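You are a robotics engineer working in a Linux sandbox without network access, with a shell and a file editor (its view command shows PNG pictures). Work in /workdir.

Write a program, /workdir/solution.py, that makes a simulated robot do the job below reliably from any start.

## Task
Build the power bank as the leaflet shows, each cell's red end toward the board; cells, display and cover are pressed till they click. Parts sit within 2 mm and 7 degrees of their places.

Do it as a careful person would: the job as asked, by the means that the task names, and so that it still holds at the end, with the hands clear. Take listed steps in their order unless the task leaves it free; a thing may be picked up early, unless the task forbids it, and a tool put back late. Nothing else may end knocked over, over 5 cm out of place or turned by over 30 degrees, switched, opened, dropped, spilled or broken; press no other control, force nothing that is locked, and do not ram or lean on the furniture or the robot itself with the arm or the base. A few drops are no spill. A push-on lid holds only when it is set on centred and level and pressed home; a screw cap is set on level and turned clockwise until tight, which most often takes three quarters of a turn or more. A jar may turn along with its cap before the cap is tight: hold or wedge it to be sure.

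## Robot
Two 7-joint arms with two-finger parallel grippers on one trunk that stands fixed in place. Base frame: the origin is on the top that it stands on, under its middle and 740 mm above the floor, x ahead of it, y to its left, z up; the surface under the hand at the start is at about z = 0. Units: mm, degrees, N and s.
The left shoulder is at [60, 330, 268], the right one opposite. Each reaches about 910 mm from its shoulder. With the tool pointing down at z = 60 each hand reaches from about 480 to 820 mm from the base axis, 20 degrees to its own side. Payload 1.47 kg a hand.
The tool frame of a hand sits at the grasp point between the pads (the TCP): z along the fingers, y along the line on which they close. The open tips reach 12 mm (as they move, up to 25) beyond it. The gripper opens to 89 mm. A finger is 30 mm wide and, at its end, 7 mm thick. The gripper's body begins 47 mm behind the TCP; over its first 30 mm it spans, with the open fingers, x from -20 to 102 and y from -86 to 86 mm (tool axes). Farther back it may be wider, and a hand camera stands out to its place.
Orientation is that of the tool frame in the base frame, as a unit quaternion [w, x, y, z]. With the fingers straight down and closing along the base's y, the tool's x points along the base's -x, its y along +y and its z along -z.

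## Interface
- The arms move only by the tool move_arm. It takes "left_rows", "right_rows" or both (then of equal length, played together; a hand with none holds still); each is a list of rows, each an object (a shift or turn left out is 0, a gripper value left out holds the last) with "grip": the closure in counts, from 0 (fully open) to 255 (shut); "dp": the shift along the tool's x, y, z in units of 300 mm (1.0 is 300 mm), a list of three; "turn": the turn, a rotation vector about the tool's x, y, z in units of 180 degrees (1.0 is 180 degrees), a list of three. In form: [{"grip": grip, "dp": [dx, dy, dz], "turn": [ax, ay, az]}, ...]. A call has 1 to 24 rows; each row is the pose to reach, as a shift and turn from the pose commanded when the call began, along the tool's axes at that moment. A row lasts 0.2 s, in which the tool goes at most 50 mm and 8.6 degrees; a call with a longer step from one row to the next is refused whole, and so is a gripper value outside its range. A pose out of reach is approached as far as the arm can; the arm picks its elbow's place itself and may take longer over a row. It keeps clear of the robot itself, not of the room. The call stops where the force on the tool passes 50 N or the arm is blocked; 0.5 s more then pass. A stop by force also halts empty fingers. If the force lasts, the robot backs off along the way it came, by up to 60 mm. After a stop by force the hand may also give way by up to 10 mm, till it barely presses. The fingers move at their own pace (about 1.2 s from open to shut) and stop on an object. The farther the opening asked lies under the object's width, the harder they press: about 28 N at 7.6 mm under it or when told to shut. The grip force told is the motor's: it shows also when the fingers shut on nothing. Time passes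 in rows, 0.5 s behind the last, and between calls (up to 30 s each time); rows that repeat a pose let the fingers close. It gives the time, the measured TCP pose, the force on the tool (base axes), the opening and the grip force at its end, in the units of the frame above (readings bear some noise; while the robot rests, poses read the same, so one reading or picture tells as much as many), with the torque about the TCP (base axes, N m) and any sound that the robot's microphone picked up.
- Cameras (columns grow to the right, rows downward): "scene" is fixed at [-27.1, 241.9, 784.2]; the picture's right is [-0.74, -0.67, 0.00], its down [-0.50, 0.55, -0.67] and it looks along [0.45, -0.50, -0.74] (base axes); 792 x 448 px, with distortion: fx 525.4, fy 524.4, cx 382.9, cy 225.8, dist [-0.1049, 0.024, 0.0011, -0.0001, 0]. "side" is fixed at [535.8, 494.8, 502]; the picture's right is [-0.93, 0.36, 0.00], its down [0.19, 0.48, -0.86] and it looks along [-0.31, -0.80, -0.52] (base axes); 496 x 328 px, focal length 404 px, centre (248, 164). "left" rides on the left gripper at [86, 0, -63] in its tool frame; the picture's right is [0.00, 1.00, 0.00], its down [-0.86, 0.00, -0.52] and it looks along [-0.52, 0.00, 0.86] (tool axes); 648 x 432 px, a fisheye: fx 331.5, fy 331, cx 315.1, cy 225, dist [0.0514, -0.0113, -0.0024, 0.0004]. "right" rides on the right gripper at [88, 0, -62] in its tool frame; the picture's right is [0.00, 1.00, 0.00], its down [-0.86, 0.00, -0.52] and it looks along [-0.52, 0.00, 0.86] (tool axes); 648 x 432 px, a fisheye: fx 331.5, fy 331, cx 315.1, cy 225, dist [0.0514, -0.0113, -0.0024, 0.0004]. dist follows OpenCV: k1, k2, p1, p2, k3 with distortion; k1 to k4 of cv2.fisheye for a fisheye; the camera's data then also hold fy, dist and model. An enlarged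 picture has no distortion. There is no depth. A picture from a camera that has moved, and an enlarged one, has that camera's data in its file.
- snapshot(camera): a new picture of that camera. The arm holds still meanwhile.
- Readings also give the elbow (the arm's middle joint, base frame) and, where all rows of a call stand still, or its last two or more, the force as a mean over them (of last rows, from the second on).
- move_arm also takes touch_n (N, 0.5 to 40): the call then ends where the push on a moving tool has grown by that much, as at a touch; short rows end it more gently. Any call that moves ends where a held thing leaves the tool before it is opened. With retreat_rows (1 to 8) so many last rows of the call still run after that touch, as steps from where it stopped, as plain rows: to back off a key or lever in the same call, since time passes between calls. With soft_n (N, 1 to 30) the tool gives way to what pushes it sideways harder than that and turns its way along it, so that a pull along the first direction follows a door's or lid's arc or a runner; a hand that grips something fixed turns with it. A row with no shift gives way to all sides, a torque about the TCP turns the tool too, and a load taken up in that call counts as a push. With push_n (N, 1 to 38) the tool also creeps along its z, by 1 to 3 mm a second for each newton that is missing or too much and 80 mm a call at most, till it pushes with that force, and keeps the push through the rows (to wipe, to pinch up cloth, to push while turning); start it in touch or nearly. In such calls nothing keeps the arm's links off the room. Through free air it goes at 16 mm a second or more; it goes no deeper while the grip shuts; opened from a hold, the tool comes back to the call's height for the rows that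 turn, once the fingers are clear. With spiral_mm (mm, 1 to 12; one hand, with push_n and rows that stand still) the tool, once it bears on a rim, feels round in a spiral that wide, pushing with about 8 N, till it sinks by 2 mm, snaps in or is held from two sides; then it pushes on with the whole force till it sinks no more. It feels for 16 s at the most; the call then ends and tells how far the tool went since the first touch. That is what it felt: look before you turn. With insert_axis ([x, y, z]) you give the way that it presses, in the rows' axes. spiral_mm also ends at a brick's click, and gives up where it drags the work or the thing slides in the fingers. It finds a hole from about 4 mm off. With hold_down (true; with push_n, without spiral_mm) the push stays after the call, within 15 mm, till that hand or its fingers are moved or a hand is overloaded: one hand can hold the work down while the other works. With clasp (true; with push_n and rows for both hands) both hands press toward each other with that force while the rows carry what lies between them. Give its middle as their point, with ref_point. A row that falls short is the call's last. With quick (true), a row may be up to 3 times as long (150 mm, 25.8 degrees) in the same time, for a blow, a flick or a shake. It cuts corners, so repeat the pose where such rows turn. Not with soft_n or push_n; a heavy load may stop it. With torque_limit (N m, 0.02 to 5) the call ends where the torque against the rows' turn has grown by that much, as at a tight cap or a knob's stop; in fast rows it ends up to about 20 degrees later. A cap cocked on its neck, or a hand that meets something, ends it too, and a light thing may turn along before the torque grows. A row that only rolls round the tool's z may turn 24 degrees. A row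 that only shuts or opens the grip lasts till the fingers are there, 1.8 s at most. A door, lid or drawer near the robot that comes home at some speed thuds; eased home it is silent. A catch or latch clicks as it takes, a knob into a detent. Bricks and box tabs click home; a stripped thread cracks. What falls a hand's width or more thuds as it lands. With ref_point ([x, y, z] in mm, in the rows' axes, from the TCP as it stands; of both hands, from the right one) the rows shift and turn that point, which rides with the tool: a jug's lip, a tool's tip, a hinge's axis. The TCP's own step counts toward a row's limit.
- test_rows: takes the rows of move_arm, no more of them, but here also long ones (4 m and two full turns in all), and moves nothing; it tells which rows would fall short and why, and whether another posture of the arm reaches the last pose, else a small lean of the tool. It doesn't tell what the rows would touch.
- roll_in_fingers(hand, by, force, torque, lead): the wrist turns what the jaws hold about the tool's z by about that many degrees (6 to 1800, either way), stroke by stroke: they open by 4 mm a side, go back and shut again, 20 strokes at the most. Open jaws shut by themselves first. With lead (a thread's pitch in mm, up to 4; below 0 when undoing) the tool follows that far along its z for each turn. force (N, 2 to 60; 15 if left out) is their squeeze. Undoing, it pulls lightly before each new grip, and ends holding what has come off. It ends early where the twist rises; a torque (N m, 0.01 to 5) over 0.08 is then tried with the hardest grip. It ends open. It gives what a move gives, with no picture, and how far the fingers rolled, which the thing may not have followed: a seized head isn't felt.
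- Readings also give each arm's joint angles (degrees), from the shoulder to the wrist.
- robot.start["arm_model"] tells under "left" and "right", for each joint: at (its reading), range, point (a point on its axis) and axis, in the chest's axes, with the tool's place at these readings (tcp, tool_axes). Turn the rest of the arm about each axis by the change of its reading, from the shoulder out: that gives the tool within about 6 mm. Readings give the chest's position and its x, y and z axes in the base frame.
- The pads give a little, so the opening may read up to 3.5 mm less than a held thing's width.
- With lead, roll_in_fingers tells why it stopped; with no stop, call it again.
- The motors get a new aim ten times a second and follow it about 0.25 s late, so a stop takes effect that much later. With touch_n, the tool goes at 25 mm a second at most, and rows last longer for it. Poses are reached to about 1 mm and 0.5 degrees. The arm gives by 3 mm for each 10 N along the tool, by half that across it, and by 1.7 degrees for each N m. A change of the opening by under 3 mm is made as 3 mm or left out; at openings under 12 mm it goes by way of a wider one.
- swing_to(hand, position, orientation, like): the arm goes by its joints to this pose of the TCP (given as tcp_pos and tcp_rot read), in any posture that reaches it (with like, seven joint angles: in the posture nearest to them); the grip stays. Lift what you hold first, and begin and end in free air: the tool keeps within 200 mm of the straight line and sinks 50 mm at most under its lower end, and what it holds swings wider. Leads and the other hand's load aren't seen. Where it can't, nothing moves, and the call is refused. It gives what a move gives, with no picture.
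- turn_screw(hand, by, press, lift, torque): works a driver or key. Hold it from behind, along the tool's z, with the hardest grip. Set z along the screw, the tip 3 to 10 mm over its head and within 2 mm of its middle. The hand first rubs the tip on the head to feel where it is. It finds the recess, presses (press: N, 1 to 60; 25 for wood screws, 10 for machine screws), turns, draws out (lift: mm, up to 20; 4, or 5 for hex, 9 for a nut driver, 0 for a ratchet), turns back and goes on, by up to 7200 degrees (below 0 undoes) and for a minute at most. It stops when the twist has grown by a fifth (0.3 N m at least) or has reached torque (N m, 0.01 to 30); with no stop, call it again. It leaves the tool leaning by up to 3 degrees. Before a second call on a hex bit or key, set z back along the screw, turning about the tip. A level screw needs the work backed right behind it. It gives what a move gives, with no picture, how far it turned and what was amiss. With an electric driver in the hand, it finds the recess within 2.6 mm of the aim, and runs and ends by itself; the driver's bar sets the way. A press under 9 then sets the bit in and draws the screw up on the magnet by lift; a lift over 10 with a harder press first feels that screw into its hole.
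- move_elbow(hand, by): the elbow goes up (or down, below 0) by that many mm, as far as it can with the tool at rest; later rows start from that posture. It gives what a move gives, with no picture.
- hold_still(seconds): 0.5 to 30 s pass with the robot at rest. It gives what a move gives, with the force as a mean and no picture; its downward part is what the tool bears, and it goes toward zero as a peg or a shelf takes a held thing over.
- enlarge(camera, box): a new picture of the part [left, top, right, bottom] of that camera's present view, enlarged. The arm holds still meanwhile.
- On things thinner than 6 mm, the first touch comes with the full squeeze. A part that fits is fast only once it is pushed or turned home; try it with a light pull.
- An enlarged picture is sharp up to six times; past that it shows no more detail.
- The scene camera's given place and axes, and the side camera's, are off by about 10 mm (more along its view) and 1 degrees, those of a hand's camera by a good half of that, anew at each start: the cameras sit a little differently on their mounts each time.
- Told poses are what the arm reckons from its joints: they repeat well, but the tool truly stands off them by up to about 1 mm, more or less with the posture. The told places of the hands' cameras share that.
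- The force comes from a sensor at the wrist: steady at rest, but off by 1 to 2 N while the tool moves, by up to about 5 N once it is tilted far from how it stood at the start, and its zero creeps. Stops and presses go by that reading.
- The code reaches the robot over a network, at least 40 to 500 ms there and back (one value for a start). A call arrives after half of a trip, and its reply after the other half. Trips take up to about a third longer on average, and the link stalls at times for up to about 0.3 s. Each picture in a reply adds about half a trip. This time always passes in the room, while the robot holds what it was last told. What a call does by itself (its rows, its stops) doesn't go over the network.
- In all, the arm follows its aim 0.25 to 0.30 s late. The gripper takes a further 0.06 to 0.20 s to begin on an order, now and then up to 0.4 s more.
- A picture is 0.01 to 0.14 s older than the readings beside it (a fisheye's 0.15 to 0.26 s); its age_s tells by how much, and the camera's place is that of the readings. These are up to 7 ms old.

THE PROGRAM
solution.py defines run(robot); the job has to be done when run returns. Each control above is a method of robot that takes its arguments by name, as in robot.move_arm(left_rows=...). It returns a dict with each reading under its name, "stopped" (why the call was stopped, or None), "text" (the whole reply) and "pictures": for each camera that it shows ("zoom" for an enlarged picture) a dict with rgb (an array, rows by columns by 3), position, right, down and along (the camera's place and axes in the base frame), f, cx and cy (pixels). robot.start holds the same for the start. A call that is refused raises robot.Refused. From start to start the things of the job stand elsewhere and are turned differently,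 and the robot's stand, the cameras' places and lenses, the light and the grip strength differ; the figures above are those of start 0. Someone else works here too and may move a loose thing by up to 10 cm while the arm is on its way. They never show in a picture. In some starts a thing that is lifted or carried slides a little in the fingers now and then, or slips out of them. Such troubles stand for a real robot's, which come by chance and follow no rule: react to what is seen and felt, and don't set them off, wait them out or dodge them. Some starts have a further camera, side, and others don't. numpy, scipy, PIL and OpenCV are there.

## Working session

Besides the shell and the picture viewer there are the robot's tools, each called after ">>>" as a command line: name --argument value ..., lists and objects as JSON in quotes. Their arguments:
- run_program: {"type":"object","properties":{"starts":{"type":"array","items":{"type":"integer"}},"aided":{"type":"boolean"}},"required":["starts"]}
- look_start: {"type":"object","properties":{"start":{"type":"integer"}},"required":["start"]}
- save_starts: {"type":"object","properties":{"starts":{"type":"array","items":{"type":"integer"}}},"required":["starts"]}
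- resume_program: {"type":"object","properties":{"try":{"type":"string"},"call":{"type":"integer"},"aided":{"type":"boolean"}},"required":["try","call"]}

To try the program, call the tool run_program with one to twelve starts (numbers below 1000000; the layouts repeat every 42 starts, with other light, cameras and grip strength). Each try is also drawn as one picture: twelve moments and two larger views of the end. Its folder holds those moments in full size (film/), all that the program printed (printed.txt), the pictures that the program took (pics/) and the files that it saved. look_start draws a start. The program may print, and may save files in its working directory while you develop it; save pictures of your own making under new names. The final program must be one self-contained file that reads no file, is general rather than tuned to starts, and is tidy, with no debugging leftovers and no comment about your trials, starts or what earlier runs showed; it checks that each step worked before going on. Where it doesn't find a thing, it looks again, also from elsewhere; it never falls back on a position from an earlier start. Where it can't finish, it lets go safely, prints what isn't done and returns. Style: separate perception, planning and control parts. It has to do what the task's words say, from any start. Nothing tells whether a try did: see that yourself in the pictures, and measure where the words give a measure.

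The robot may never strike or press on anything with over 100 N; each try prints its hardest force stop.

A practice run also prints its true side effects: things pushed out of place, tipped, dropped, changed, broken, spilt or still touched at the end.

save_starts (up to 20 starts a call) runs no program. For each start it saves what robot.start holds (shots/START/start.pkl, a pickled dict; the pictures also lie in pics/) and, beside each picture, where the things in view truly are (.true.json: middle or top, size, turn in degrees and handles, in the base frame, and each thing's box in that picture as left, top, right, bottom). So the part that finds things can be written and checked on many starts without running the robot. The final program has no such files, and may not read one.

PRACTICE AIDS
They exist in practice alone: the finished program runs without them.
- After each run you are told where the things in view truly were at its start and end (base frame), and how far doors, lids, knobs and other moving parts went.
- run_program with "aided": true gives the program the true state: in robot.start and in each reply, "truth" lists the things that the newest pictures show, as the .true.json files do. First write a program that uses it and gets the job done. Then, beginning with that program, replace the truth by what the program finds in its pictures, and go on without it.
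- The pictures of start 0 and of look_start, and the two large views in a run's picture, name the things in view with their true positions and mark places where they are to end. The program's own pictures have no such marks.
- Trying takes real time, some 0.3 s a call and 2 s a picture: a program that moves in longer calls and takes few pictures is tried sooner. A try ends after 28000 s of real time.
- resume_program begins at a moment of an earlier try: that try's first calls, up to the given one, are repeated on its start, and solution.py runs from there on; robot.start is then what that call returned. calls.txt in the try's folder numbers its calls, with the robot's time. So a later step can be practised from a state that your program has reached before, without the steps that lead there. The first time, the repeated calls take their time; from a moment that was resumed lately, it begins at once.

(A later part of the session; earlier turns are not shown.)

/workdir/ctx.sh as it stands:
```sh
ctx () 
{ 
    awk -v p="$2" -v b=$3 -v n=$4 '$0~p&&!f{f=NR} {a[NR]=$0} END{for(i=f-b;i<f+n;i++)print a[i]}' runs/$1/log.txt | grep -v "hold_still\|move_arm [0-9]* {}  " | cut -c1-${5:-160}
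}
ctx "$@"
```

```bash
cd /workdir && sed -n 330,463p src/b_parts.py; cat tmp/mc_hollow.py; cat dev.py
```

```text
        uprights = [line((3.75 * a, (y - 0.25) * b, 0), (3.75 * a, (y - 0.25) * b, z), (a, b, 0), ANY, 0.8, 1.5)
                    for a in (-1, 1) for b in (-1, 1) if (a * eye[0] > 4) != (b * eye[1] > y)]
        return Edges.join([super().edges(eye), *shown, *uprights])

    def has_colours(self, sample, eye):
        """The red mark shows on the side in view only if that is the face."""
        _, y, z = self.high
        ends = sample(list(itertools.product([4 * np.sign(eye[0])], (3 - y, y - 3), (3, z - 3))))
        unclear = len(ends) < 4 or abs(unit(eye)[0]) < 0.15
        return super().has_colours(sample, eye) and (unclear or reddish(ends).any() == (self.side * eye[0] > 0))


class Display(Shape):
    name, low, high = 'display', (-6, -12, 0), (6, 12, 8)
    fallen = (DisplayOnFace(), *(DisplayOnEdge(side, *size) for size in ((24, 12), (12, 24)) for side in (-1, 1)))
    holds = (Hold(0, 24, (3.0,), (0,)), Hold(90, 12, (3.0,), (0,), cost=10), *cramped_holds(*high))
    proud, level, drop, presses, twin = 1.2, 7.0, 3.0, (14, 22, 30), flat_pose(0, 18, 0, 180)
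    patches = (patch('red', (-2.5, 2.5), (9, 9), 8, (3, 1)), patch('dark', (-2.5, 2.5), (-8, 3), 8, (2, 4)),
               patch('!red', (-4, 4), (15, 18), 6, (3, 2)), patch('!red', (-9, 9), (6, 12), 6, (2, 2)),
               patch('!vivid', (-2, 2), (-7, 2), 8, (2, 4)))
    ground = (patch('!dark', (-7, 7), (-9, 5), 6, (2, 4)), patch('!dark', (-3, 3), (-13, -13), 6, (3, 1)))

    def edges(self, eye):
        return Edges.join([rectangle((-5, 5), (6.9, 10.95), 7.95, RED, 0.5),
                           rectangle((-4.92, 4.92), (-10.9, 6.95), 7.95, DARK, 0.6, 0.5, 'xXy'),
                           silhouette((-6.03, 6.03), (-12, 12), (0.6, 7.65), ANY, eye, 0.8, 0.8)])

    def has_colours(self, sample, eye):
        """The mark is red, and the rest of the face is grey."""
        mark, rest = (sample(grid((-3, 3), ys, 8, (3, 4))) for ys in ((8.3, 9.5), (-9, 4)))
        grey = np.ptp(rest, axis=1) < 0.25 * rest.max(axis=1) + 10
        return reddish(mark).sum() >= 0.6 * len(mark) and grey.sum() >= 0.7 * len(rest)


class Cell(Shape):
    name, low, high = 'cell', (-32.5, -9.2, -9.2), (32.5, 9.2, 9.2)
    RADIUS = 9.2
    holds = (Hold(0, 18.4, (-4.5, -3.0), (0, 8, -8, 16, -16, 23, -23), (0, 8, -8, 15, -15), pitch=50),
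             Hold(90, 65, (-4.5,), (0, 5, -5, 9, -9, 12, -12, 14, -14), skews=(0, 12, -12), pitch=50, cost=18),
             Hold(0, 18.4, (-4.5,), (0, 12, -12, 22, -22), skews=(15, -15, 30, -30, 42, -42), pitch=50))
    rolls, proud, drop, level = (0, 8, -8, 15, -15), 7.3, 7.0, 10.5
    spread, play, presses = (6, 6, 4, 0.01, 4, 10), (3.5, 3.5, 3.6, 180, 7, 6), (15, 23, 32)
    patches = (patch('red', (-29, -25), (-4, 4), 5, (2, 3)), patch('purple', (-17, 0), (-5, 5), 4),
               patch('purple', (8, 27), (-5, 5), 4), patch('!purple', (-12, 28), (-14, 14), 0, (5, 2)))

    def gap(self, points):
        return np.maximum(np.abs(points[..., 0]) - 32.5, np.hypot(points[..., 1], points[..., 2]) - self.RADIUS)

    def solids(self):
        return [((-31.4, -y, -z), (31.4, y, z)) for y, z in ((8.55, 2.5), (6.3, 6.3), (2.5, 8.55))]

    def has_colours(self, sample, eye):
        """The end toward -x is the red one."""
        arc = np.arctan2(eye[2], eye[1]) + np.radians((-35, -15, 15, 35))
        ends = [sample([(sign * x, 9 * np.cos(angle), 9 * np.sin(angle)) for x in (24.5, 26.5) for angle in arc])
                @ (1, 0, -1) for sign in (-1, 1)]
        return min(map(len, ends)) < 2 or np.median(ends[0]) > np.median(ends[1])

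    def edges(self, eye):
        bearing = np.arctan2(eye[2], eye[1])
        half = np.arccos(min(1.0, self.RADIUS / max(np.hypot(eye[1], eye[2]), 1e-6)))
        arc = bearing + np.radians(np.linspace(-65, 65, 25))
        pieces = [ring(-22.0, 9.1, arc, 1, 0, RED_NOT_PURPLE)]
        for sign, rim, pole, colour in ((-1, (-31.6, 8.85), (-32.05, 4.5), RED),
                                        (1, (32.2, 8.55), (32.5, 6.45), MAGENTA)):
            out = np.array([0, np.cos(bearing + sign * half), np.sin(bearing + sign * half)])
            pieces.append(line(9.05 * out + (-27, 0, 0), 9.05 * out + (31, 0, 0), out, MAGENTA, 1.2))
            if sign * eye[0] > 34:
                pieces.append(ring(*rim, arc + np.pi, 0, 1, MAGENTA))
            else:
                pieces.append(ring(*rim, arc, sign, 0, MAGENTA))
            if sign * eye[0] > 32 + 0.5 * np.hypot(eye[1], eye[2]):
                pieces.append(ring(*pole, np.radians(np.arange(0, 360, 10)), 0, -1, colour))
        return Edges.join(pieces)


class Cover(Shape):
    name, low, high = 'cover', (-88.8, -23.5, 0), (88.8, 23.5, 13)
    holds, proud = (Hold(0, 47, (3.5, 4.5), (0, 15, -15, 30, -30, 50, -50, 68, -68), (0, 5, -5)),), 1.3
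    play, presses, vagueness = (1.8, 1.8, 3.0, 4, 2, 1.5), (24, 32, 40), 4
    patches = (patch('dark', (-70, -64), (-4, 4), 13, (2, 2)), patch('dark', (-73.5, -60), (-11.5, 11.5), 13, (3, 4)),
               patch('light', (-82, -52), (-13, 13), 13, (2, 4)), patch('light', (-74, -60), (-19, 19), 13, (3, 2)),
               patch('light', (-45, 80), (-16, 16), 13, (8, 3)))

    def edges(self, eye):
        return Edges.join([rectangle((-76.85, -56.85), (-14.95, 14.95), 13, DARK, 0.7, 3)]
                          + [silhouette((-88.8, 88.8), (-23.45, 23.45), (-0.2, 11.65), PALE, eye, gap, 7.5, sides)
                             for gap, sides in ((2, 'yY'), (0.8, 'xX'))])


class Leaflet(Shape):
    """It leans on a stand; its x runs along its foot, its y away from the reader."""
    name, low, high = 'leaflet', (-210, -96.5, 0), (210, 96.5, 265)
    FOOT, UP, OUT = np.array([0, -96.5, 0]), unit((0, 193, 265)), unit((0, -265, 193))
    SHEET = pose(FOOT, np.c_[(1, 0, 0), UP, OUT])
    level, yaws = 0.0, (-112, -68)

    def __init__(self):
        drawn = (patch('purple', (-166, -138), (60, 76), 0), patch('teal', (-160, -128), (36, 44), 0),
                 patch('!vivid', (-165, -125), (90, 100), 0), patch('dark', (-89, -87), (72, 76), 0, (1, 2)),
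                 patch('dark', (14, 17), (78, 82), 0, (1, 2)), patch('dark', (116, 118), (62, 68), 0, (1, 2)),
                 patch('teal', (-48, -8), (153, 178), 0), patch('teal', (68, 98), (150, 172), 0),
                 patch('purple', (150, 182), (191, 209), 0))
        self.patches = tuple((tint, apply(self.SHEET, points)) for tint, points in drawn)

    def gap(self, points):
        return np.maximum(super().gap(points), (points - self.FOOT) @ self.OUT)


@dataclass(eq=False)
class Thing:
    shape: Shape
    pose: np.ndarray

    def gap(self, points):
        return self.shape.gap(apply(inverse(self.pose), points))

    def outline(self):
        return apply(self.pose, self.shape.outline())

    @property
    def middle(self):
        return apply(self.pose, self.shape.middle)

    @property
    def top(self):
        return float(self.outline()[:, 2].max())


CASE, BOARD, DISPLAY, CELL, COVER, LEAFLET = Case(), Board(), Display(), Cell(), Cover(), Leaflet()

# The leaflet's steps: each part with its seat in the case.
STEPS = ((BOARD, Case.BOARD_SEAT), (DISPLAY, Case.BOARD_SEAT @ Board.DISPLAY_SEAT),
         *((CELL, Case.cell_seat(bay, lane)) for bay in (0, 1) for lane in (0, 1)), (COVER, Case.COVER_SEAT))
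import sys; sys.path.insert(0,'.'); sys.path.insert(0,'tmp')
from full import *
I=np.eye(4); H=HollowCase()
def exact(points,rib=1.8,wall=21.4):
    room=np.max([-box_distance(points,I,(x-32.3,-wall,Case.FLOOR),(x+32.3,wall,99)) for x in Case.BAYS],axis=0)
    ribs=np.min([box_distance(points,I,(x+dx-3.3,-rib,0),(x+dx+3.3,rib,11)) for x in Case.BAYS for dx in (-23.9,23.9)],axis=0)
    return np.minimum(room,ribs)
rng=np.random.default_rng(0)
def sample(shape):
    while True:
        p=flat_pose(rng.uniform(-53,12),rng.uniform(-21,21),2,rng.uniform(-180,180))
        pts=apply(p,grid((shape.low[0],shape.high[0]),(shape.low[1],shape.high[1]),5,(13,19)))
        if exact(pts).min()>0: return p
def test(shape,n=100):
    grips=all_grips(Thing(shape,I),I,np.inf)
    P=np.array([apply(g.tool,hand_spheres(g.opening)[:,:3][hand_spheres(g.opening)[:,3]==0]) for g in grips])
    ok=0; costs=[]
    for _ in range(n):
        p=sample(shape); g=H.gap(apply(p,P)).min(axis=1)-0.8
        if (g>=0).any(): ok+=1; costs.append(grips[np.argmax(g>=0)].cost)
    print(type(shape).__name__,len(grips),'grips', ok/n, np.percentile(costs,(25,50,75,95)) if costs else '',flush=True)
for s in (BOARD,*BOARD.fallen,DISPLAY,*DISPLAY.fallen[:2]): test(s)


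# ---- development logging
import pickle, time, traceback, sys
np.set_printoptions(precision=1, suppress=True, linewidth=200)
LOG, FITS, CALLS = open('log.txt', 'w'), [], [0, -1]
def log(*a): print(*a, file=LOG, flush=True)
def ps(p): return '(%.1f %.1f %.1f | %.1f %.1f %.1f)' % (*p[:3, 3], *Rotation.from_matrix(p[:3, :3]).as_euler('xyz', degrees=True))
_print = print
def print(*a, **k):
    _print(*a, **k)
    if not k: _print('!!', *a, file=LOG, flush=True)
class Spy:
    def __init__(s, r): s.r, s.start, s.Refused = r, r.start, r.Refused
    def __getattr__(s, n):
        def f(**k):
            CALLS[0] += 1; CALLS[1] += n in ('snapshot', 'enlarge')
            r = getattr(s.r, n)(**k)
            if n in ('move_arm', 'swing_to', 'hold_still'):
                rows = k.get('right_rows') or []
                log('  #%d %s' % (CALLS[0], n), len(rows), {a: b for a, b in k.items() if a.endswith('_n')}, 'grip %s' % rows[0]['grip'] if rows and 'grip' in rows[0] else '',
                    np.array(r['right_tcp_pos']), 'w', r['right_width'], 'F', np.array(r['right_wrist_force']), r.get('heard') or '', (r['stopped'] or '')[:75].replace('(right hand): the force on the tool changed by as much as was asked','TOUCH')[:60], np.round(r['right_joint angles']).astype(int) if len(rows) > 8 or n == 'swing_to' else '', k.get('like', '') and np.round(k['like']))
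            return r
        return f
SCOUT, _si = [], Scout.__init__
def _init(s, p): _si(s, p); SCOUT.append(s)
Scout.__init__ = _init
_hv = Hand._view
def _view(self, picture):
    v = _hv(self, picture); v.call, v.tool, v.width = CALLS[1], self.pose, self.width
    v.meta = {k: x for k, x in picture.items() if k != 'rgb'}
    if v.model: log('  snapshot p%d' % v.call, ps(self.pose))
    return v
Hand._view = _view
_locate = locate
def locate(view, shape, guess, span, turn, spread=None, axis=2):
    f = _locate(view, shape, guess, span, turn, spread, axis); who = sys._getframe(1).f_code.co_name; who = sys._getframe(3).f_code.co_name if who == 'plainest' else who
    if view is not None:
        FITS.append(dict(content=[(s.name, p) for s, p in SCOUT[0].built], call=view.call, meta=view.meta, tool=view.tool, width=view.width, error=view.camera.error.copy(), blockers=view.blockers, shape=shape.name, variant2=(*Board.fallen, *Display.fallen, shape).index(shape),
                         guess=guess, span=span, turn=turn, spread=spread, axis=axis, pose=f.pose, q=f.quality, n=f.count, who=who))
    log('  fit p%s %s %s span %d q %.2f n %d' % (getattr(view, 'call', None), who, shape.name, span, f.quality, f.count), ps(f.pose), 'd', difference(guess, f.pose))
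    return f
_cal = calibrate
def calibrate(camera, sightings):
    r = _cal(camera, sightings); log('calibrated', len(sightings), np.round(camera.error, 2).tolist(), ps(r[0]), 'residual %.2f' % r[1]); return r
def traced(cls, name, show=lambda s, a, r: ''):
    f = getattr(cls, name)
    def g(s, *a, **k):
        t = time.process_time(); log('>', name, *[x.name if isinstance(x, Shape) else x.shape.name + ps(x.pose) for x in a if isinstance(x, (Shape, Thing))])
        r = f(s, *a, **k); log('<', name, '%.1fs' % (time.process_time() - t), show(s, a, r)); return r
    setattr(cls, name, g)
traced(Builder, 'plan', lambda s, a, r: r and 'cost %.0f open %.1f swing %s %s' % (r.grip.cost, r.grip.opening, r.begin.swing, ps(r.grip.tool)))
for n in ('fetch', 'place', 'press_home', 'lay_down', 'shift'): traced(Builder, n)
traced(Scout, 'review')
traced(Scout, 'sweep', lambda s, a, r: 'leaflet %.2f %s' % (s.leaflet_score, s.planner.room.leaflet and ps(s.planner.room.leaflet.pose)))
_ro = Builder.rests_on
def rests_on(s, part, seat):
    r = _ro(s, part, seat); d = difference(s.scout.case.pose @ seat, part.pose)
    if np.linalg.norm(d[:3]) < 20: log('rests_on', part.shape.name, d, r)
    return r
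Builder.rests_on = rests_on
_run = run
def run(robot):
    try: _run(Spy(robot))
    except Exception: print(traceback.format_exc()[-1500:])
    finally: pickle.dump(FITS, open('fits.pkl', 'wb')); _print('calls', CALLS[0], 'pictures', CALLS[1] + 1, 'cpu %.0f' % time.process_time())
```

```bash
cd /workdir && cat src/i_hand.py
```

```text
# ======================================================================== control

class Trouble(Exception):
    """Something didn't go as planned; the step begins again with a fresh look, at the thing if one is named."""

    def __init__(self, message, thing=None, weight=1):
        super().__init__(message)
        self.thing, self.weight = thing, weight


class NoWay(Trouble):
    def __init__(self):
        super().__init__('there is no clear way')


class Hand:
    """One hand with its camera: its last readings, its moves and its pictures."""

    def __init__(self, robot, side):
        self.robot, self.side = robot, side
        self.camera, self.clicks, self.settled = Camera(), 0, True
        self._read(robot.start)
        self.lens = View(robot.snapshot(camera=side)['pictures'][side], self.camera)
        self.mount = inverse(self.pose) @ self.lens.told

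    def _read(self, reply):
        w, x, y, z = reply[self.side + '_tcp_rot']
        self.pose = pose(reply[self.side + '_tcp_pos'], Rotation.from_quat((x, y, z, w)).as_matrix())
        self.angles = np.array(reply[self.side + '_joint angles'], float)
        self.force = np.array(reply[self.side + '_wrist_force'], float)
        self.width, self.stopped = reply[self.side + '_width'], reply['stopped']
        self.clicks += any(word in str(reply.get('heard')) for word in ('snap', 'click'))

    def _call(self, control, **arguments):
        self.settled = False
        try:
            self._read(control(**arguments))
        except self.robot.Refused as refusal:
            raise Trouble(f'the robot refused a move: {refusal}') from None

    def _rows(self, rows, **options):
        self._call(self.robot.move_arm, **{self.side + '_rows': rows}, **options)

    def run(self, path, **options):
        """Go along tool poses that begin at the present one; tells whether nothing stopped the hand."""
        for first in range(1, len(path), 24):
            goals = path[first:first + 24]
            steps = [difference(self.pose, goal) for goal in goals]
            self._rows([{'dp': (step[:3] / 300).tolist(), 'turn': (step[3:] / 180).tolist()} for step in steps],
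                       **options)
            if self.stopped or distance(self.pose, goals[-1]) > 8 or angle_between(self.pose, goals[-1]) > 4:
                return False
        return True

    def set_width(self, width):
        self._rows([{'grip': int(np.clip(round(255 * (1 - width / OPEN)), 0, 255))}])

    def swing(self, tool, angles):
        x, y, z, w = Rotation.from_matrix(tool[:3, :3]).as_quat().tolist()
        self._call(self.robot.swing_to, hand=self.side, position=tool[:3, 3].tolist(),
                   orientation=[w, x, y, z], like=angles.tolist())

    def settle(self):
        if not self.settled:
            self._call(self.robot.hold_still, seconds=0.5)
            self.settled = True

    def _view(self, picture):
        view, half, tip = View(picture, self.camera), self.width / 2, tip_reach(self.width)
        for sign in (-1, 1):
            for inner, outer, low, high in ((1.2, 13, -40, tip + 1), (1.2, 36, -60, tip - 30)):
                ys = sorted((sign * (half + inner), sign * (half + outer)))
                view.blockers.append((self.pose, (-16.5, ys[0], low), (16.5, ys[1], high)))
        view.blockers.append((self.pose, (-21, -60, -120), (21, 60, -44)))
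        return view

    def snapshot(self):
        self.settle()
        return self._view(self.robot.snapshot(camera=self.side)['pictures'][self.side])

    def zoom(self, points, margin=6.0):
        """An enlarged picture round some points, which has 'margin' mm to spare; None if they're out of view."""
        self.settle()
        eye = nudged(self.pose @ self.mount, self.camera.error)
        pixels = self.lens.project(points, eye)
        spare = margin * self.lens.focal[0] / np.linalg.norm(np.mean(points, axis=0) - eye[:3, 3])
        low, high = np.maximum(pixels.min(axis=0) - spare, 0), np.minimum(pixels.max(axis=0) + spare, self.lens.size)
        if np.any(high - low < 8):
            return None
        size = np.minimum(max(108, *(high - low)), self.lens.size)
        corner = np.clip((low + high - size) / 2, 0, self.lens.size - size)
        box = np.r_[corner, corner + size].tolist()
        return self._view(self.robot.enlarge(camera=self.side, box=box)['pictures']['zoom'])


def park(hand, arm):
    """Raise the hand that isn't needed and swing it out to its own side."""
    begin = course_of(hand.pose)
    away = begin[:2] - arm.shoulder[:2]
    bearing, goal = np.degrees(np.arctan2(away[1], away[0])), 25.0
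    courses = [begin, np.r_[begin[:2] - 40 * unit(away), max(begin[2], 380), begin[3:]]]
    for share in (0.33, 0.67, 1):
        turn = share * (goal - bearing)
        radius = (1 - share) * (np.linalg.norm(away) - 40) + share * 330
        place = arm.shoulder + rot('z', bearing + turn) @ (radius, 0, 0)
        courses.append(np.r_[place[:2], 400, begin[3] + turn, 0, 0])
    return hand.run(path_through(courses))


class Pilot:
    """Moves the working hand along planned ways and knows what it holds."""
    PIECE = 10     # rows after which the arm's posture is checked
    SLACK = 5.0    # how much of the planner's margins may be used up on the way

    def __init__(self, hand, planner):
        self.hand, self.planner = hand, planner
        self.held = None

    @property
    def load(self):
        return self.held or Load(self.hand.width)

    @property
    def carried(self):
        return Thing(self.held.shape, self.hand.pose @ self.held.place)

    @property
    def here(self):
        return Beginning(self.hand.angles, self.hand.pose)

    def make(self, move):
        """Make a move piece by piece, and plan anew if the arm takes a posture from which the rest isn't clear."""
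        path = None
        for _ in range(40):
            if path is None or not self.is_clear(path, move.things):
                path = self.path_for(move)
            self.follow(path[:self.PIECE + 1])
            path = path[self.PIECE:]
            if len(path) < 2:
                return
        raise NoWay()

    def is_clear(self, path, things=()):
        return self.planner.first_clear(self.hand.angles, [path], self.load, things, self.SLACK) is not None

    def path_for(self, move):
        """A clear path for a move; a cornered elbow is swung free first."""
        hand, planner = self.hand, self.planner
        for _ in range(2):
            for slack in (0, self.SLACK):
                found = planner.path_for(hand.angles, hand.pose, move, slack)
                if found:
                    return found[0]
            way_out = move.free and planner.way_out(self.here, move, self.SLACK)
            if not way_out:
                break
            hand.swing(way_out.tool, way_out.angles)
            self.check_hold()
        raise NoWay()

    def follow(self, path):
        arrived = self.hand.run(path)
        self.check_hold()
        if not arrived:
            raise Trouble(self.hand.stopped or 'the arm fell short')

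    def slide(self, goal, stride):
        path = straight_path(self.hand.pose, goal, stride)
        if not self.is_clear(path):
            raise NoWay()
        self.follow(path)

    def begin(self, begin, things):
        """Take up a posture. The arm leaves out a small change of it, so that goes by way of another one."""
        hand = self.hand
        if begin.swing:
            self.make(Move(raised(begin.tool, 50), self.load, things, free=True))
            if np.abs(hand.angles - begin.angles).max() < 20:
                hand.swing(hand.pose, max(self.planner.hub_postures[:3], key=lambda to: abs(to[2] - hand.angles[2])))
            hand.swing(begin.tool, begin.angles)
            self.check_hold()

    def go_to_any(self, goals, things):
        """Go through free air to the first of these tool poses that can be reached; tells whether one could."""
        moves = [Move(goal, self.load, things, free=True) for goal in goals]
        for _ in range(3):
            found = self.planner.first_possible(self.here, moves)
            if found is None:
                break
            begin, index = found
            try:
                self.begin(begin, things)
                self.make(moves.pop(index))
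                return True
            except NoWay:
                continue
        return False

    def open_to(self, width, things):
        """Move the empty fingers; where they have no room for that, over the middle of the bench."""
        if abs(self.hand.width - width) > 1.5:
            if self.planner.hand_margins(self.hand.pose, Load(width), things)[0].min() < -1:
                self.make(Move(self.planner.hub, self.load, things, free=True))
            self.hand.set_width(width)

    def feel_to(self, goal, force, stride=2.0):
        """Go straight toward a pose until something is touched; tells how many mm are left."""
        self.hand.run(straight_path(self.hand.pose, goal, stride), touch_n=force)
        self.check_hold()
        return distance(self.hand.pose, goal) if self.hand.stopped else 0.0

    def back_off(self, length=45.0):
        """Draw the hand back as far as the arm has room: along the fingers if it is empty, else straight up."""
        tool = self.hand.pose
        path = straight_path(tool, raised(tool, length) if self.held else nudged(tool, (0, 0, -length, 0, 0, 0)), 8.0)
        while len(path) > 1 and not self.is_clear(path):
            path = path[:-1]
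        self.follow(path)

    def holds(self, width):
        return -3.5 < self.hand.width - width < 2.0

    def close_on(self, thing, grip):
        """From near the hover pose: go down round the thing and shut the fingers on it."""
        hand = self.hand
        if abs(hand.width - grip.opening) > 1.5:
            hand.set_width(grip.opening)
        self.follow(path_through(courses_through(hand.pose, *map(grip.back, APPROACH)), 12.0))
        if self.feel_to(grip.tool, 4.0, 2.5) > 2.5:
            raise Trouble(f'the fingers met something on the way to the {thing.shape.name}', thing)
        reached = hand.pose
        hand.set_width(grip.hold.width - 9)
        if not self.holds(grip.hold.width):
            shut = hand.width
            hand.set_width(grip.opening)
            raise Trouble(f'the fingers shut at {shut:.0f} mm, not on the {thing.shape.name}', thing)
        short = difference(reached, grip.tool)[:3] * (1, 0, 1)
        self.held = Load(grip.hold.width, thing.shape, shifted(grip.place, short))

    def check_hold(self):
        if self.held and not self.holds(self.held.width):
            lost, self.held = self.carried, None
            raise Trouble(f'the {lost.shape.name} slipped out of the fingers', lost)

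    def let_go(self):
        """Open the fingers a little and draw them back; gives the thing as it was left."""
        thing = self.carried
        self.hand.set_width(release_width(self.held.width))
        self.held = None
        self.back_off()
        return thing
```

>>> run_program --starts '[57,58,59,60,61,62,63,64]'

```text
start 57: the program ran to its end; ended at 412 s after 318 calls; force stops 0; side effects: none; picture: runs/041_start57/film.png
truly, at the start (base frame, mm): power bank case middle [362.0, -138.0, 10.0], turned -90.0 degrees; charger board middle [399.0, 60.0, 14.0], turned -100.0 degrees; purple cell middle [214.0, -235.0, 9.0], turned -178.0 degrees; purple cell middle [486.0, -281.0, 12.0], turned -173.0 degrees; purple cell middle [475.0, -74.0, 12.0], turned -119.0 degrees; purple cell middle [393.0, -440.0, 9.0], turned -123.0 degrees; charge display middle [471.0, 47.0, 14.0], turned -100.0 degrees; power bank cover middle [289.0, -108.0, 8.0], turned -97.0 degrees; cell mat middle [399.0, -323.0, 4.0], turned -90.0 degrees; power bank leaflet middle [652.0, -169.0, 133.0], turned -90.0 degrees; black work mat middle [404.0, -138.0, 2.0], turned -90.0 degrees; small parts mat middle [432.0, 54.0, 5.0], turned -100.0 degrees; scrap tray middle [399.0, 213.0, 11.0], turned -90.0 degrees
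truly, at the end (base frame, mm): power bank case middle [363.0, -135.0, 9.0], turned -90.0 degrees; charger board middle [364.0, -64.0, 14.0], turned -90.0 degrees; purple cell middle [375.0, -114.0, 14.0], turned -91.0 degrees; purple cell middle [352.0, -185.0, 14.0], turned -90.0 degrees; purple cell middle [353.0, -114.0, 14.0], turned -91.0 degrees; purple cell middle [374.0, -185.0, 14.0], turned -90.0 degrees; charge display middle [364.0, -68.0, 19.0], turned -91.0 degrees; power bank cover middle [363.0, -135.0, 20.0], turned -91.0 degrees; black work mat middle [404.0, -138.0, 2.0], turned -90.0 degrees; small parts mat middle [432.0, 54.0, 5.0], turned -100.0 degrees; scrap tray middle [399.0, 213.0, 11.0], turned -90.0 degrees; cell mat middle [399.0, -323.0, 4.0], turned -90.0 degrees; power bank leaflet middle [652.0, -169.0, 133.0], turned -90.0 degrees; phone cover middle [369.0, 398.0, 29.0], turned -90.0 degrees; blue battery middle [429.0, 590.0, 14.0], turned -90.0 degrees; green parts mat middle [389.0, 590.0, 5.0], turned -90.0 degrees
cell: the cell lies askew
The power bank is built.
calls 318 pictures 87 cpu 46

start 58: the program ran to its end; ended at 574 s after 399 calls; force stops 0; side effects: none; picture: runs/041_start58/film.png
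truly, at the start (base frame, mm): power bank case middle [155.0, -72.0, 9.0], turned -15.0 degrees; charger board middle [263.0, 80.0, 14.0], turned -93.0 degrees; purple cell middle [116.0, -208.0, 9.0], turned 78.0 degrees; purple cell middle [264.0, -452.0, 9.0], turned 157.0 degrees; purple cell middle [249.0, -357.0, 12.0], turned -179.0 degrees; purple cell middle [278.0, -259.0, 12.0], turned 107.0 degrees; charge display middle [337.0, 76.0, 14.0], turned -93.0 degrees; power bank cover middle [346.0, -146.0, 10.0], turned 87.0 degrees; power bank leaflet middle [517.0, -179.0, 133.0], turned -96.0 degrees; cell mat middle [259.0, -319.0, 4.0], turned -91.0 degrees; small parts mat middle [297.0, 78.0, 5.0], turned -93.0 degrees; black work mat middle [266.0, -134.0, 2.0], turned -91.0 degrees; scrap tray middle [299.0, 213.0, 11.0], turned -90.0 degrees
truly, at the end (base frame, mm): power bank case middle [182.0, 14.0, 8.0], turned -77.0 degrees; charger board middle [165.0, 84.0, 11.0], turned -77.0 degrees; purple cell middle [166.0, 32.0, 13.0], turned -76.0 degrees; purple cell middle [204.0, -32.0, 14.0], turned -76.0 degrees; purple cell middle [183.0, -37.0, 14.0], turned -76.0 degrees; purple cell middle [188.0, 37.0, 12.0], turned -76.0 degrees; charge display middle [166.0, 79.0, 16.0], turned -77.0 degrees; power bank cover middle [182.0, 14.0, 19.0], turned -76.0 degrees; black work mat middle [266.0, -133.0, 2.0], turned -91.0 degrees; small parts mat middle [297.0, 78.0, 5.0], turned -93.0 degrees; power bank leaflet middle [517.0, -179.0, 133.0], turned -96.0 degrees; scrap tray middle [299.0, 213.0, 11.0], turned -90.0 degrees; cell mat middle [259.0, -319.0, 4.0], turned -91.0 degrees; orange phone leaflet middle [533.0, 398.0, 133.0],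 turned -90.0 degrees; phone cover middle [269.0, 398.0, 29.0], turned -90.0 degrees; blue battery middle [329.0, 590.0, 14.0], turned -90.0 degrees
cell: the cell lies askew
cell: the cell does not sit in the fingers as it should
cover: the cover does not sit in the fingers as it should
The power bank is built.
calls 399 pictures 109 cpu 72

start 59: the program ran to its end; ended at 340 s after 233 calls; force stops 0; side effects: none; picture: runs/041_start59/film.png
truly, at the start (base frame, mm): power bank case middle [325.0, -134.0, 10.0], turned 81.0 degrees; charger board middle [298.0, 36.0, 14.0], turned -70.0 degrees; purple cell middle [437.0, -56.0, 12.0], turned 22.0 degrees; purple cell middle [197.0, -276.0, 9.0], turned -168.0 degrees; purple cell middle [183.0, -200.0, 9.0], turned 104.0 degrees; purple cell middle [557.0, -402.0, 9.0], turned 80.0 degrees; charge display middle [368.0, 61.0, 14.0], turned -70.0 degrees; power bank cover middle [421.0, -252.0, 10.0], turned -76.0 degrees; cell mat middle [349.0, -323.0, 4.0], turned -90.0 degrees; power bank leaflet middle [601.0, -142.0, 133.0], turned -91.0 degrees; small parts mat middle [330.0, 48.0, 5.0], turned -70.0 degrees; black work mat middle [354.0, -138.0, 2.0], turned -90.0 degrees; scrap tray middle [349.0, 213.0, 11.0], turned -90.0 degrees
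truly, at the end (base frame, mm): power bank case middle [326.0, -133.0, 10.0], turned 81.0 degrees; charger board middle [315.0, -204.0, 14.0], turned 81.0 degrees; purple cell middle [334.0, -155.0, 14.0], turned 81.0 degrees; purple cell middle [345.0, -85.0, 14.0], turned 81.0 degrees; purple cell middle [312.0, -152.0, 14.0], turned 81.0 degrees; purple cell middle [640.0, -475.0, 9.0], turned -29.0 degrees; charge display middle [315.0, -199.0, 19.0], turned 82.0 degrees; power bank cover middle [421.0, -252.0, 10.0], turned -76.0 degrees; black work mat middle [354.0, -138.0, 2.0], turned -90.0 degrees; small parts mat middle [330.0, 48.0, 5.0], turned -70.0 degrees; power bank leaflet middle [596.0, -123.0, 133.0], turned -92.0 degrees; scrap tray middle [349.0, 213.0, 11.0], turned -90.0 degrees; cell mat middle [349.0, -323.0, 4.0], turned -90.0 degrees; phone cover middle [319.0, 398.0, 29.0], turned -90.0 degrees; orange phone leaflet middle [583.0, 398.0, 133.0], turned -90.0 degrees; blue battery middle [379.0, 590.0, 14.0], turned -90.0 degrees
cell: the fingers shut at 10 mm, not on the cell
cell: there is no way to take the cell
cell: there is no way to take the cell
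cell: there is no way to take the cell
cell: there is no way to take the cell
cell: there is no way to take the cell
Not built in: cell, cover
calls 233 pictures 66 cpu 47

start 60: the program ran to its end; ended at 448 s after 281 calls; force stops 0; side effects: none; picture: runs/041_start60/film.png
truly, at the start (base frame, mm): power bank case middle [362.0, -138.0, 10.0], turned -90.0 degrees; charger board middle [372.0, 58.0, 14.0], turned -104.0 degrees; purple cell middle [249.0, -82.0, 9.0], turned -15.0 degrees; purple cell middle [311.0, -447.0, 9.0], turned 172.0 degrees; purple cell middle [420.0, -336.0, 12.0], turned 5.0 degrees; purple cell middle [510.0, -76.0, 9.0], turned 95.0 degrees; charge display middle [444.0, 40.0, 14.0], turned -104.0 degrees; power bank cover middle [434.0, -186.0, 10.0], turned -91.0 degrees; small parts mat middle [405.0, 50.0, 5.0], turned -104.0 degrees; cell mat middle [363.0, -335.0, 4.0], turned -93.0 degrees; black work mat middle [404.0, -138.0, 2.0], turned -90.0 degrees; power bank leaflet middle [648.0, -172.0, 133.0], turned -88.0 degrees; scrap tray middle [399.0, 213.0, 11.0], turned -90.0 degrees
truly, at the end (base frame, mm): power bank case middle [363.0, -137.0, 9.0], turned -90.0 degrees; charger board middle [363.0, -66.0, 14.0], turned -90.0 degrees; purple cell middle [352.0, -116.0, 14.0], turned -90.0 degrees; purple cell middle [374.0, -187.0, 14.0], turned -91.0 degrees; purple cell middle [352.0, -187.0, 14.0], turned -90.0 degrees; purple cell middle [374.0, -116.0, 14.0], turned -91.0 degrees; charge display middle [363.0, -71.0, 19.0], turned -90.0 degrees; power bank cover middle [363.0, -137.0, 20.0], turned -90.0 degrees; black work mat middle [404.0, -138.0, 2.0], turned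 -90.0 degrees; small parts mat middle [405.0, 50.0, 5.0], turned -104.0 degrees; scrap tray middle [399.0, 213.0, 11.0], turned -90.0 degrees; power bank leaflet middle [648.0, -172.0, 133.0], turned -88.0 degrees; cell mat middle [363.0, -335.0, 4.0], turned -93.0 degrees; phone cover middle [369.0, 398.0, 29.0], turned -90.0 degrees; blue battery middle [429.0, 590.0, 14.0], turned -90.0 degrees; green parts mat middle [389.0, 590.0, 5.0], turned -90.0 degrees
The power bank is built.
calls 281 pictures 74 cpu 35

start 61: the program ran to its end; ended at 396 s after 284 calls; force stops 0; side effects: none; picture: runs/041_start61/film.png
truly, at the start (base frame, mm): power bank case middle [269.0, -127.0, 10.0], turned -88.0 degrees; charger board middle [359.0, 72.0, 14.0], turned -92.0 degrees; purple cell middle [513.0, -358.0, 9.0], turned 96.0 degrees; purple cell middle [247.0, -387.0, 9.0], turned -41.0 degrees; purple cell middle [200.0, -282.0, 9.0], turned -106.0 degrees; purple cell middle [224.0, -159.0, 12.0], turned 91.0 degrees; charge display middle [433.0, 70.0, 14.0], turned -92.0 degrees; power bank cover middle [389.0, -114.0, 10.0], turned 92.0 degrees; cell mat middle [399.0, -323.0, 4.0], turned -90.0 degrees; small parts mat middle [393.0, 71.0, 5.0], turned -92.0 degrees; black work mat middle [311.0, -125.0, 2.0], turned -88.0 degrees; power bank leaflet middle [647.0, -137.0, 133.0], turned -92.0 degrees; scrap tray middle [399.0, 213.0, 11.0], turned -90.0 degrees
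truly, at the end (base frame, mm): power bank case middle [270.0, -126.0, 9.0], turned -88.0 degrees; charger board middle [267.0, -54.0, 14.0], turned -88.0 degrees; purple cell middle [283.0, -176.0, 14.0], turned -88.0 degrees; purple cell middle [261.0, -176.0, 14.0], turned -87.0 degrees; purple cell middle [281.0, -105.0, 14.0], turned -87.0 degrees; purple cell middle [258.0, -105.0, 14.0], turned -88.0 degrees; charge display middle [268.0, -59.0, 19.0], turned -88.0 degrees; power bank cover middle [270.0, -126.0, 20.0], turned -88.0 degrees; black work mat middle [311.0, -124.0, 2.0], turned -88.0 degrees; small parts mat middle [393.0, 71.0, 5.0], turned -92.0 degrees; scrap tray middle [399.0, 213.0, 11.0], turned -90.0 degrees; power bank leaflet middle [647.0, -137.0, 133.0], turned -92.0 degrees; cell mat middle [399.0, -323.0, 4.0], turned -90.0 degrees; phone cover middle [369.0, 398.0, 29.0], turned -90.0 degrees; blue battery middle [429.0, 590.0, 14.0], turned -90.0 degrees; green parts mat middle [389.0, 590.0, 5.0], turned -90.0 degrees
The power bank is built.
calls 284 pictures 72 cpu 43

start 62: the program ran to its end; ended at 409 s after 273 calls; force stops 0; side effects: none; picture: runs/041_start62/film.png
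truly, at the start (base frame, mm): power bank case middle [297.0, -104.0, 9.0], turned 176.0 degrees; charger board middle [274.0, 34.0, 14.0], turned -85.0 degrees; purple cell middle [286.0, -339.0, 11.0], turned 29.0 degrees; purple cell middle [210.0, -275.0, 9.0], turned 157.0 degrees; purple cell middle [318.0, -200.0, 12.0], turned -73.0 degrees; purple cell middle [501.0, -204.0, 9.0], turned 91.0 degrees; charge display middle [348.0, 40.0, 14.0], turned -85.0 degrees; power bank cover middle [448.0, -142.0, 10.0], turned -95.0 degrees; power bank leaflet middle [638.0, -121.0, 133.0], turned -89.0 degrees; cell mat middle [395.0, -320.0, 4.0], turned -92.0 degrees; black work mat middle [398.0, -137.0, 2.0], turned -95.0 degrees; small parts mat middle [308.0, 37.0, 5.0], turned -85.0 degrees; scrap tray middle [399.0, 213.0, 11.0], turned -90.0 degrees
truly, at the end (base frame, mm): power bank case middle [299.0, -102.0, 9.0], turned 176.0 degrees; charger board middle [370.0, -108.0, 15.0], turned 175.0 degrees; purple cell middle [250.0, -87.0, 12.0], turned 176.0 degrees; purple cell middle [319.0, -115.0, 14.0], turned 176.0 degrees; purple cell middle [321.0, -93.0, 14.0], turned 175.0 degrees; purple cell middle [249.0, -109.0, 12.0], turned 175.0 degrees; charge display middle [366.0, -107.0, 21.0], turned 175.0 degrees; power bank cover middle [299.0, -102.0, 19.0], turned 176.0 degrees; small parts mat middle [308.0, 37.0, 5.0], turned -85.0 degrees; black work mat middle [399.0, -137.0, 2.0], turned -95.0 degrees; power bank leaflet middle [638.0, -121.0, 133.0], turned -89.0 degrees; scrap tray middle [399.0, 213.0, 11.0], turned -90.0 degrees; cell mat middle [395.0, -320.0, 4.0], turned -92.0 degrees; phone cover middle [369.0, 398.0, 29.0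], turned -90.0 degrees; blue battery middle [429.0, 590.0, 14.0], turned -90.0 degrees; green parts mat middle [389.0, 590.0, 5.0], turned -90.0 degrees
The power bank is built.
calls 273 pictures 72 cpu 36

start 63: the program ran to its end; ended at 394 s after 287 calls; force stops 0; side effects: none; picture: runs/041_start63/film.png
truly, at the start (base frame, mm): power bank case middle [262.0, -208.0, 8.0], turned 173.0 degrees; charger board middle [348.0, 39.0, 14.0], turned -98.0 degrees; purple cell middle [324.0, -435.0, 9.0], turned 9.0 degrees; purple cell middle [477.0, -440.0, 9.0], turned -120.0 degrees; purple cell middle [242.0, -110.0, 9.0], turned -174.0 degrees; purple cell middle [243.0, -290.0, 9.0], turned 170.0 degrees; charge display middle [422.0, 29.0, 14.0], turned -98.0 degrees; power bank cover middle [474.0, -141.0, 10.0], turned -86.0 degrees; small parts mat middle [382.0, 34.0, 5.0], turned -98.0 degrees; cell mat middle [399.0, -323.0, 4.0], turned -90.0 degrees; black work mat middle [406.0, -152.0, 2.0], turned -88.0 degrees; power bank leaflet middle [629.0, -176.0, 133.0], turned -89.0 degrees; scrap tray middle [399.0, 213.0, 11.0], turned -90.0 degrees
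truly, at the end (base frame, mm): power bank case middle [265.0, -207.0, 8.0], turned 172.0 degrees; charger board middle [336.0, -217.0, 14.0], turned 172.0 degrees; purple cell middle [217.0, -189.0, 12.0], turned 172.0 degrees; purple cell middle [214.0, -211.0, 12.0], turned 173.0 degrees; purple cell middle [287.0, -199.0, 13.0], turned 173.0 degrees; purple cell middle [284.0, -221.0, 13.0], turned 172.0 degrees; charge display middle [331.0, -216.0, 19.0], turned 172.0 degrees; power bank cover middle [265.0, -207.0, 19.0], turned 172.0 degrees; small parts mat middle [382.0, 34.0, 5.0], turned -98.0 degrees; black work mat middle [407.0, -152.0, 2.0], turned -88.0 degrees; power bank leaflet middle [629.0, -176.0, 133.0], turned -89.0 degrees; scrap tray middle [399.0, 213.0, 11.0], turned -90.0 degrees; cell mat middle [399.0, -323.0, 4.0], turned -90.0 degrees; phone cover middle [369.0, 398.0, 29.0], turned -90.0 degrees; blue battery middle [429.0, 590.0, 14.0], turned -90.0 degrees; green parts mat middle [389.0, 590.0, 5.0], turned -90.0 degrees
cell: the cell is not seen where it was
The power bank is built.
calls 287 pictures 79 cpu 45

start 64: the program ran to its end; ended at 474 s after 291 calls; force stops 0; side effects: none; picture: runs/041_start64/film.png
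truly, at the start (base frame, mm): power bank case middle [268.0, -67.0, 8.0], turned 171.0 degrees; charger board middle [347.0, 36.0, 14.0], turned -92.0 degrees; purple cell middle [500.0, -390.0, 9.0], turned -97.0 degrees; purple cell middle [210.0, -361.0, 9.0], turned -88.0 degrees; purple cell middle [252.0, -222.0, 9.0], turned -87.0 degrees; purple cell middle [396.0, -440.0, 9.0], turned -87.0 degrees; charge display middle [421.0, 34.0, 14.0], turned -92.0 degrees; power bank cover middle [430.0, -217.0, 10.0], turned -96.0 degrees; power bank leaflet middle [652.0, -119.0, 133.0], turned -89.0 degrees; cell mat middle [399.0, -323.0, 4.0], turned -90.0 degrees; small parts mat middle [381.0, 35.0, 5.0], turned -92.0 degrees; black work mat middle [404.0, -138.0, 2.0], turned -90.0 degrees; scrap tray middle [399.0, 213.0, 11.0], turned -90.0 degrees
truly, at the end (base frame, mm): power bank case middle [271.0, -66.0, 8.0], turned 171.0 degrees; charger board middle [341.0, -77.0, 14.0], turned 170.0 degrees; purple cell middle [223.0, -46.0, 12.0], turned 171.0 degrees; purple cell middle [220.0, -69.0, 12.0], turned 170.0 degrees; purple cell middle [293.0, -58.0, 14.0], turned 171.0 degrees; purple cell middle [290.0, -80.0, 14.0], turned 170.0 degrees; charge display middle [337.0, -76.0, 19.0], turned 170.0 degrees; power bank cover middle [271.0, -66.0, 19.0], turned 171.0 degrees; small parts mat middle [381.0, 35.0, 5.0], turned -92.0 degrees; black work mat middle [404.0, -138.0, 2.0], turned -90.0 degrees; scrap tray middle [399.0, 213.0, 11.0], turned -90.0 degrees; power bank leaflet middle [652.0, -119.0, 133.0], turned -89.0 degrees; cell mat middle [399.0, -323.0, 4.0], turned -90.0 degrees; phone cover middle [369.0, 398.0, 29.0], turned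 -90.0 degrees; blue battery middle [429.0, 590.0, 14.0], turned -90.0 degrees; green parts mat middle [389.0, 590.0, 5.0], turned -90.0 degrees
The power bank is built.
calls 291 pictures 74 cpu 41
```

```bash
cd /workdir && grep -n "shut at" runs/041_start59/log.txt; bash ctx.sh 041_start59 "shut at" 40 22 | grep -v "examine\|fit_lying" | cut -c1-200; grep "sweep" runs/041_start59/log.txt | grep leaflet | head -8
```

```text
398:!! cell: the fingers shut at 10 mm, not on the cell
  #198 move_arm 4 {'touch_n': 4.0}  [345.3 -87.6  44. ] w 17.9 F [-0.6 -0.1  0.2]    
  #199 move_arm 1 {} grip 189 [345.7 -88.8  43.9] w 23.2 F [-0.7 -0.3  0. ]    
  fit p58 refit case span 3 q 0.92 n 545 (326.2 -133.7 2.9 | 0.3 -0.1 81.3) d [-0.1 -0.1 -0.2  0.   0.   0. ]
  fit p58 refit case span 3 q 0.92 n 544 (326.1 -133.7 2.9 | 0.4 -0.1 81.3) d [-0.1 -0.1 -0.2  0.2  0.   0. ]
  fit p59 refit cell span 3 q 0.90 n 198 (345.1 -86.3 21.4 | 0.3 -0.1 81.2) d [-0.2 -0.4 -0.   0.   0.  -0.1]
  fit p59 refit cell span 3 q 0.89 n 198 (345.1 -86.4 21.4 | 0.3 0.0 81.2) d [-0.4 -0.4  0.   0.   0.1 -0.1]
rests_on cell [-0.2 -0.4  7.3  0.   0.  -0.1] True
< place 2.8s 
rests_on cell [-0.2 -0.4  7.3  0.   0.  -0.1] True
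> press_home cell(345.1 -86.3 21.4 | 0.3 -0.1 81.2)
  #204 move_arm 1 {} grip 255 [ 343.1 -103.    86.5] w 0.0 F [-0.3 -0.2  0.3]    
  #207 move_arm 13 {'touch_n': 15}  [345.2 -86.3  47.4] w 0.0 F [-0.6  0.   1.6] snap stopped in row 13 (right hand): the force on the tool change [ -9   4  48 
< press_home 0.4s 
> fetch cell
> plan cell(557.1 -402.0 9.2 | 0.0 0.0 79.9)
< plan 0.0s None
> shift cell(557.1 -402.0 9.2 | 0.0 0.0 79.9)
> plan cell(557.1 -402.0 9.2 | 0.0 0.0 79.9)
< plan 1.9s cost 65 open 49.4 swing False (555.0 -413.8 29.6 | -180.0 0.0 109.9)
  #209 move_arm 1 {} grip 113 [344.5 -87.8  65.7] w 49.7 F [ 0.  -0.2 -0.3]    
  fit p60 refit cell span 3 q 0.82 n 171 (556.9 -402.8 8.7 | 0.0 -0.0 80.0) d [-0.8  0.  -0.5 -0.  -0.   0.1]
  fit p60 refit cell span 3 q 0.82 n 171 (556.8 -402.6 9.2 | -0.0 -0.7 80.2) d [-0.6  0.1 -0.  -0.  -0.7  0.3]
> plan cell(556.9 -402.8 8.7 | 0.0 -0.0 80.0)
< plan 0.7s cost 60 open 49.4 swing False (556.9 -402.8 29.2 | 180.0 -0.0 110.0)
  #218 move_arm 9 {'touch_n': 4.0}  [ 556.7 -402.9   28.6] w 49.7 F [0.1 0.2 0.1]   [   6   25  -15  121   10   35 -125] 
  #219 move_arm 1 {} grip 228 [ 556.9 -403.1   28.7] w 9.7 F [0.  0.3 0. ]    
  #220 move_arm 1 {} grip 113 [ 556.9 -403.    28.7] w 49.7 F [0.1 0.2 0. ]    
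!! cell: the fingers shut at 10 mm, not on the cell
> review
  #222 move_arm 1 {} grip 0 [ 557.  -402.6   64.1] w 88.3 F [-0.1 -0.2  0. ]    
  fit p61 refit cell span 3 q 0.00 n 171 (556.8 -403.5 8.7 | 0.0 -0.0 80.0) d [-0.7 -0.  -0.   0.   0.   0. ]
  fit p61 refit cell span 3 q 0.00 n 171 (556.8 -403.5 8.7 | 0.0 -0.0 80.0) d [-0.7 -0.  -0.   0.   0.   0. ]
  fit p61 refit cell span 12 q 0.00 n 171 (558.9 -403.2 8.7 | 0.0 -0.0 80.0) d [ 0. -2. -0.  0.  0.  0.]
  fit p61 refit cell span 12 q 0.00 n 171 (558.9 -403.2 8.7 | 0.0 -0.0 80.0) d [ 0. -2. -0.  0.  0.  0.]
> sweep
  snapshot p62 (556.0 -391.8 109.3 | 179.6 -0.1 96.6)
< sweep 0.7s leaflet 0.71 (597.1 -138.5 0.0 | 0.0 0.0 -90.5)
< review 1.2s 
< sweep 1.4s leaflet 0.00 None
< sweep 5.9s leaflet 0.00 None
< sweep 1.7s leaflet 0.71 (597.1 -138.5 0.0 | 0.0 0.0 -90.5)
< sweep 0.7s leaflet 0.71 (597.1 -138.5 0.0 | 0.0 0.0 -90.5)
< sweep 0.9s leaflet 0.71 (597.1 -138.5 0.0 | 0.0 0.0 -90.5)
```

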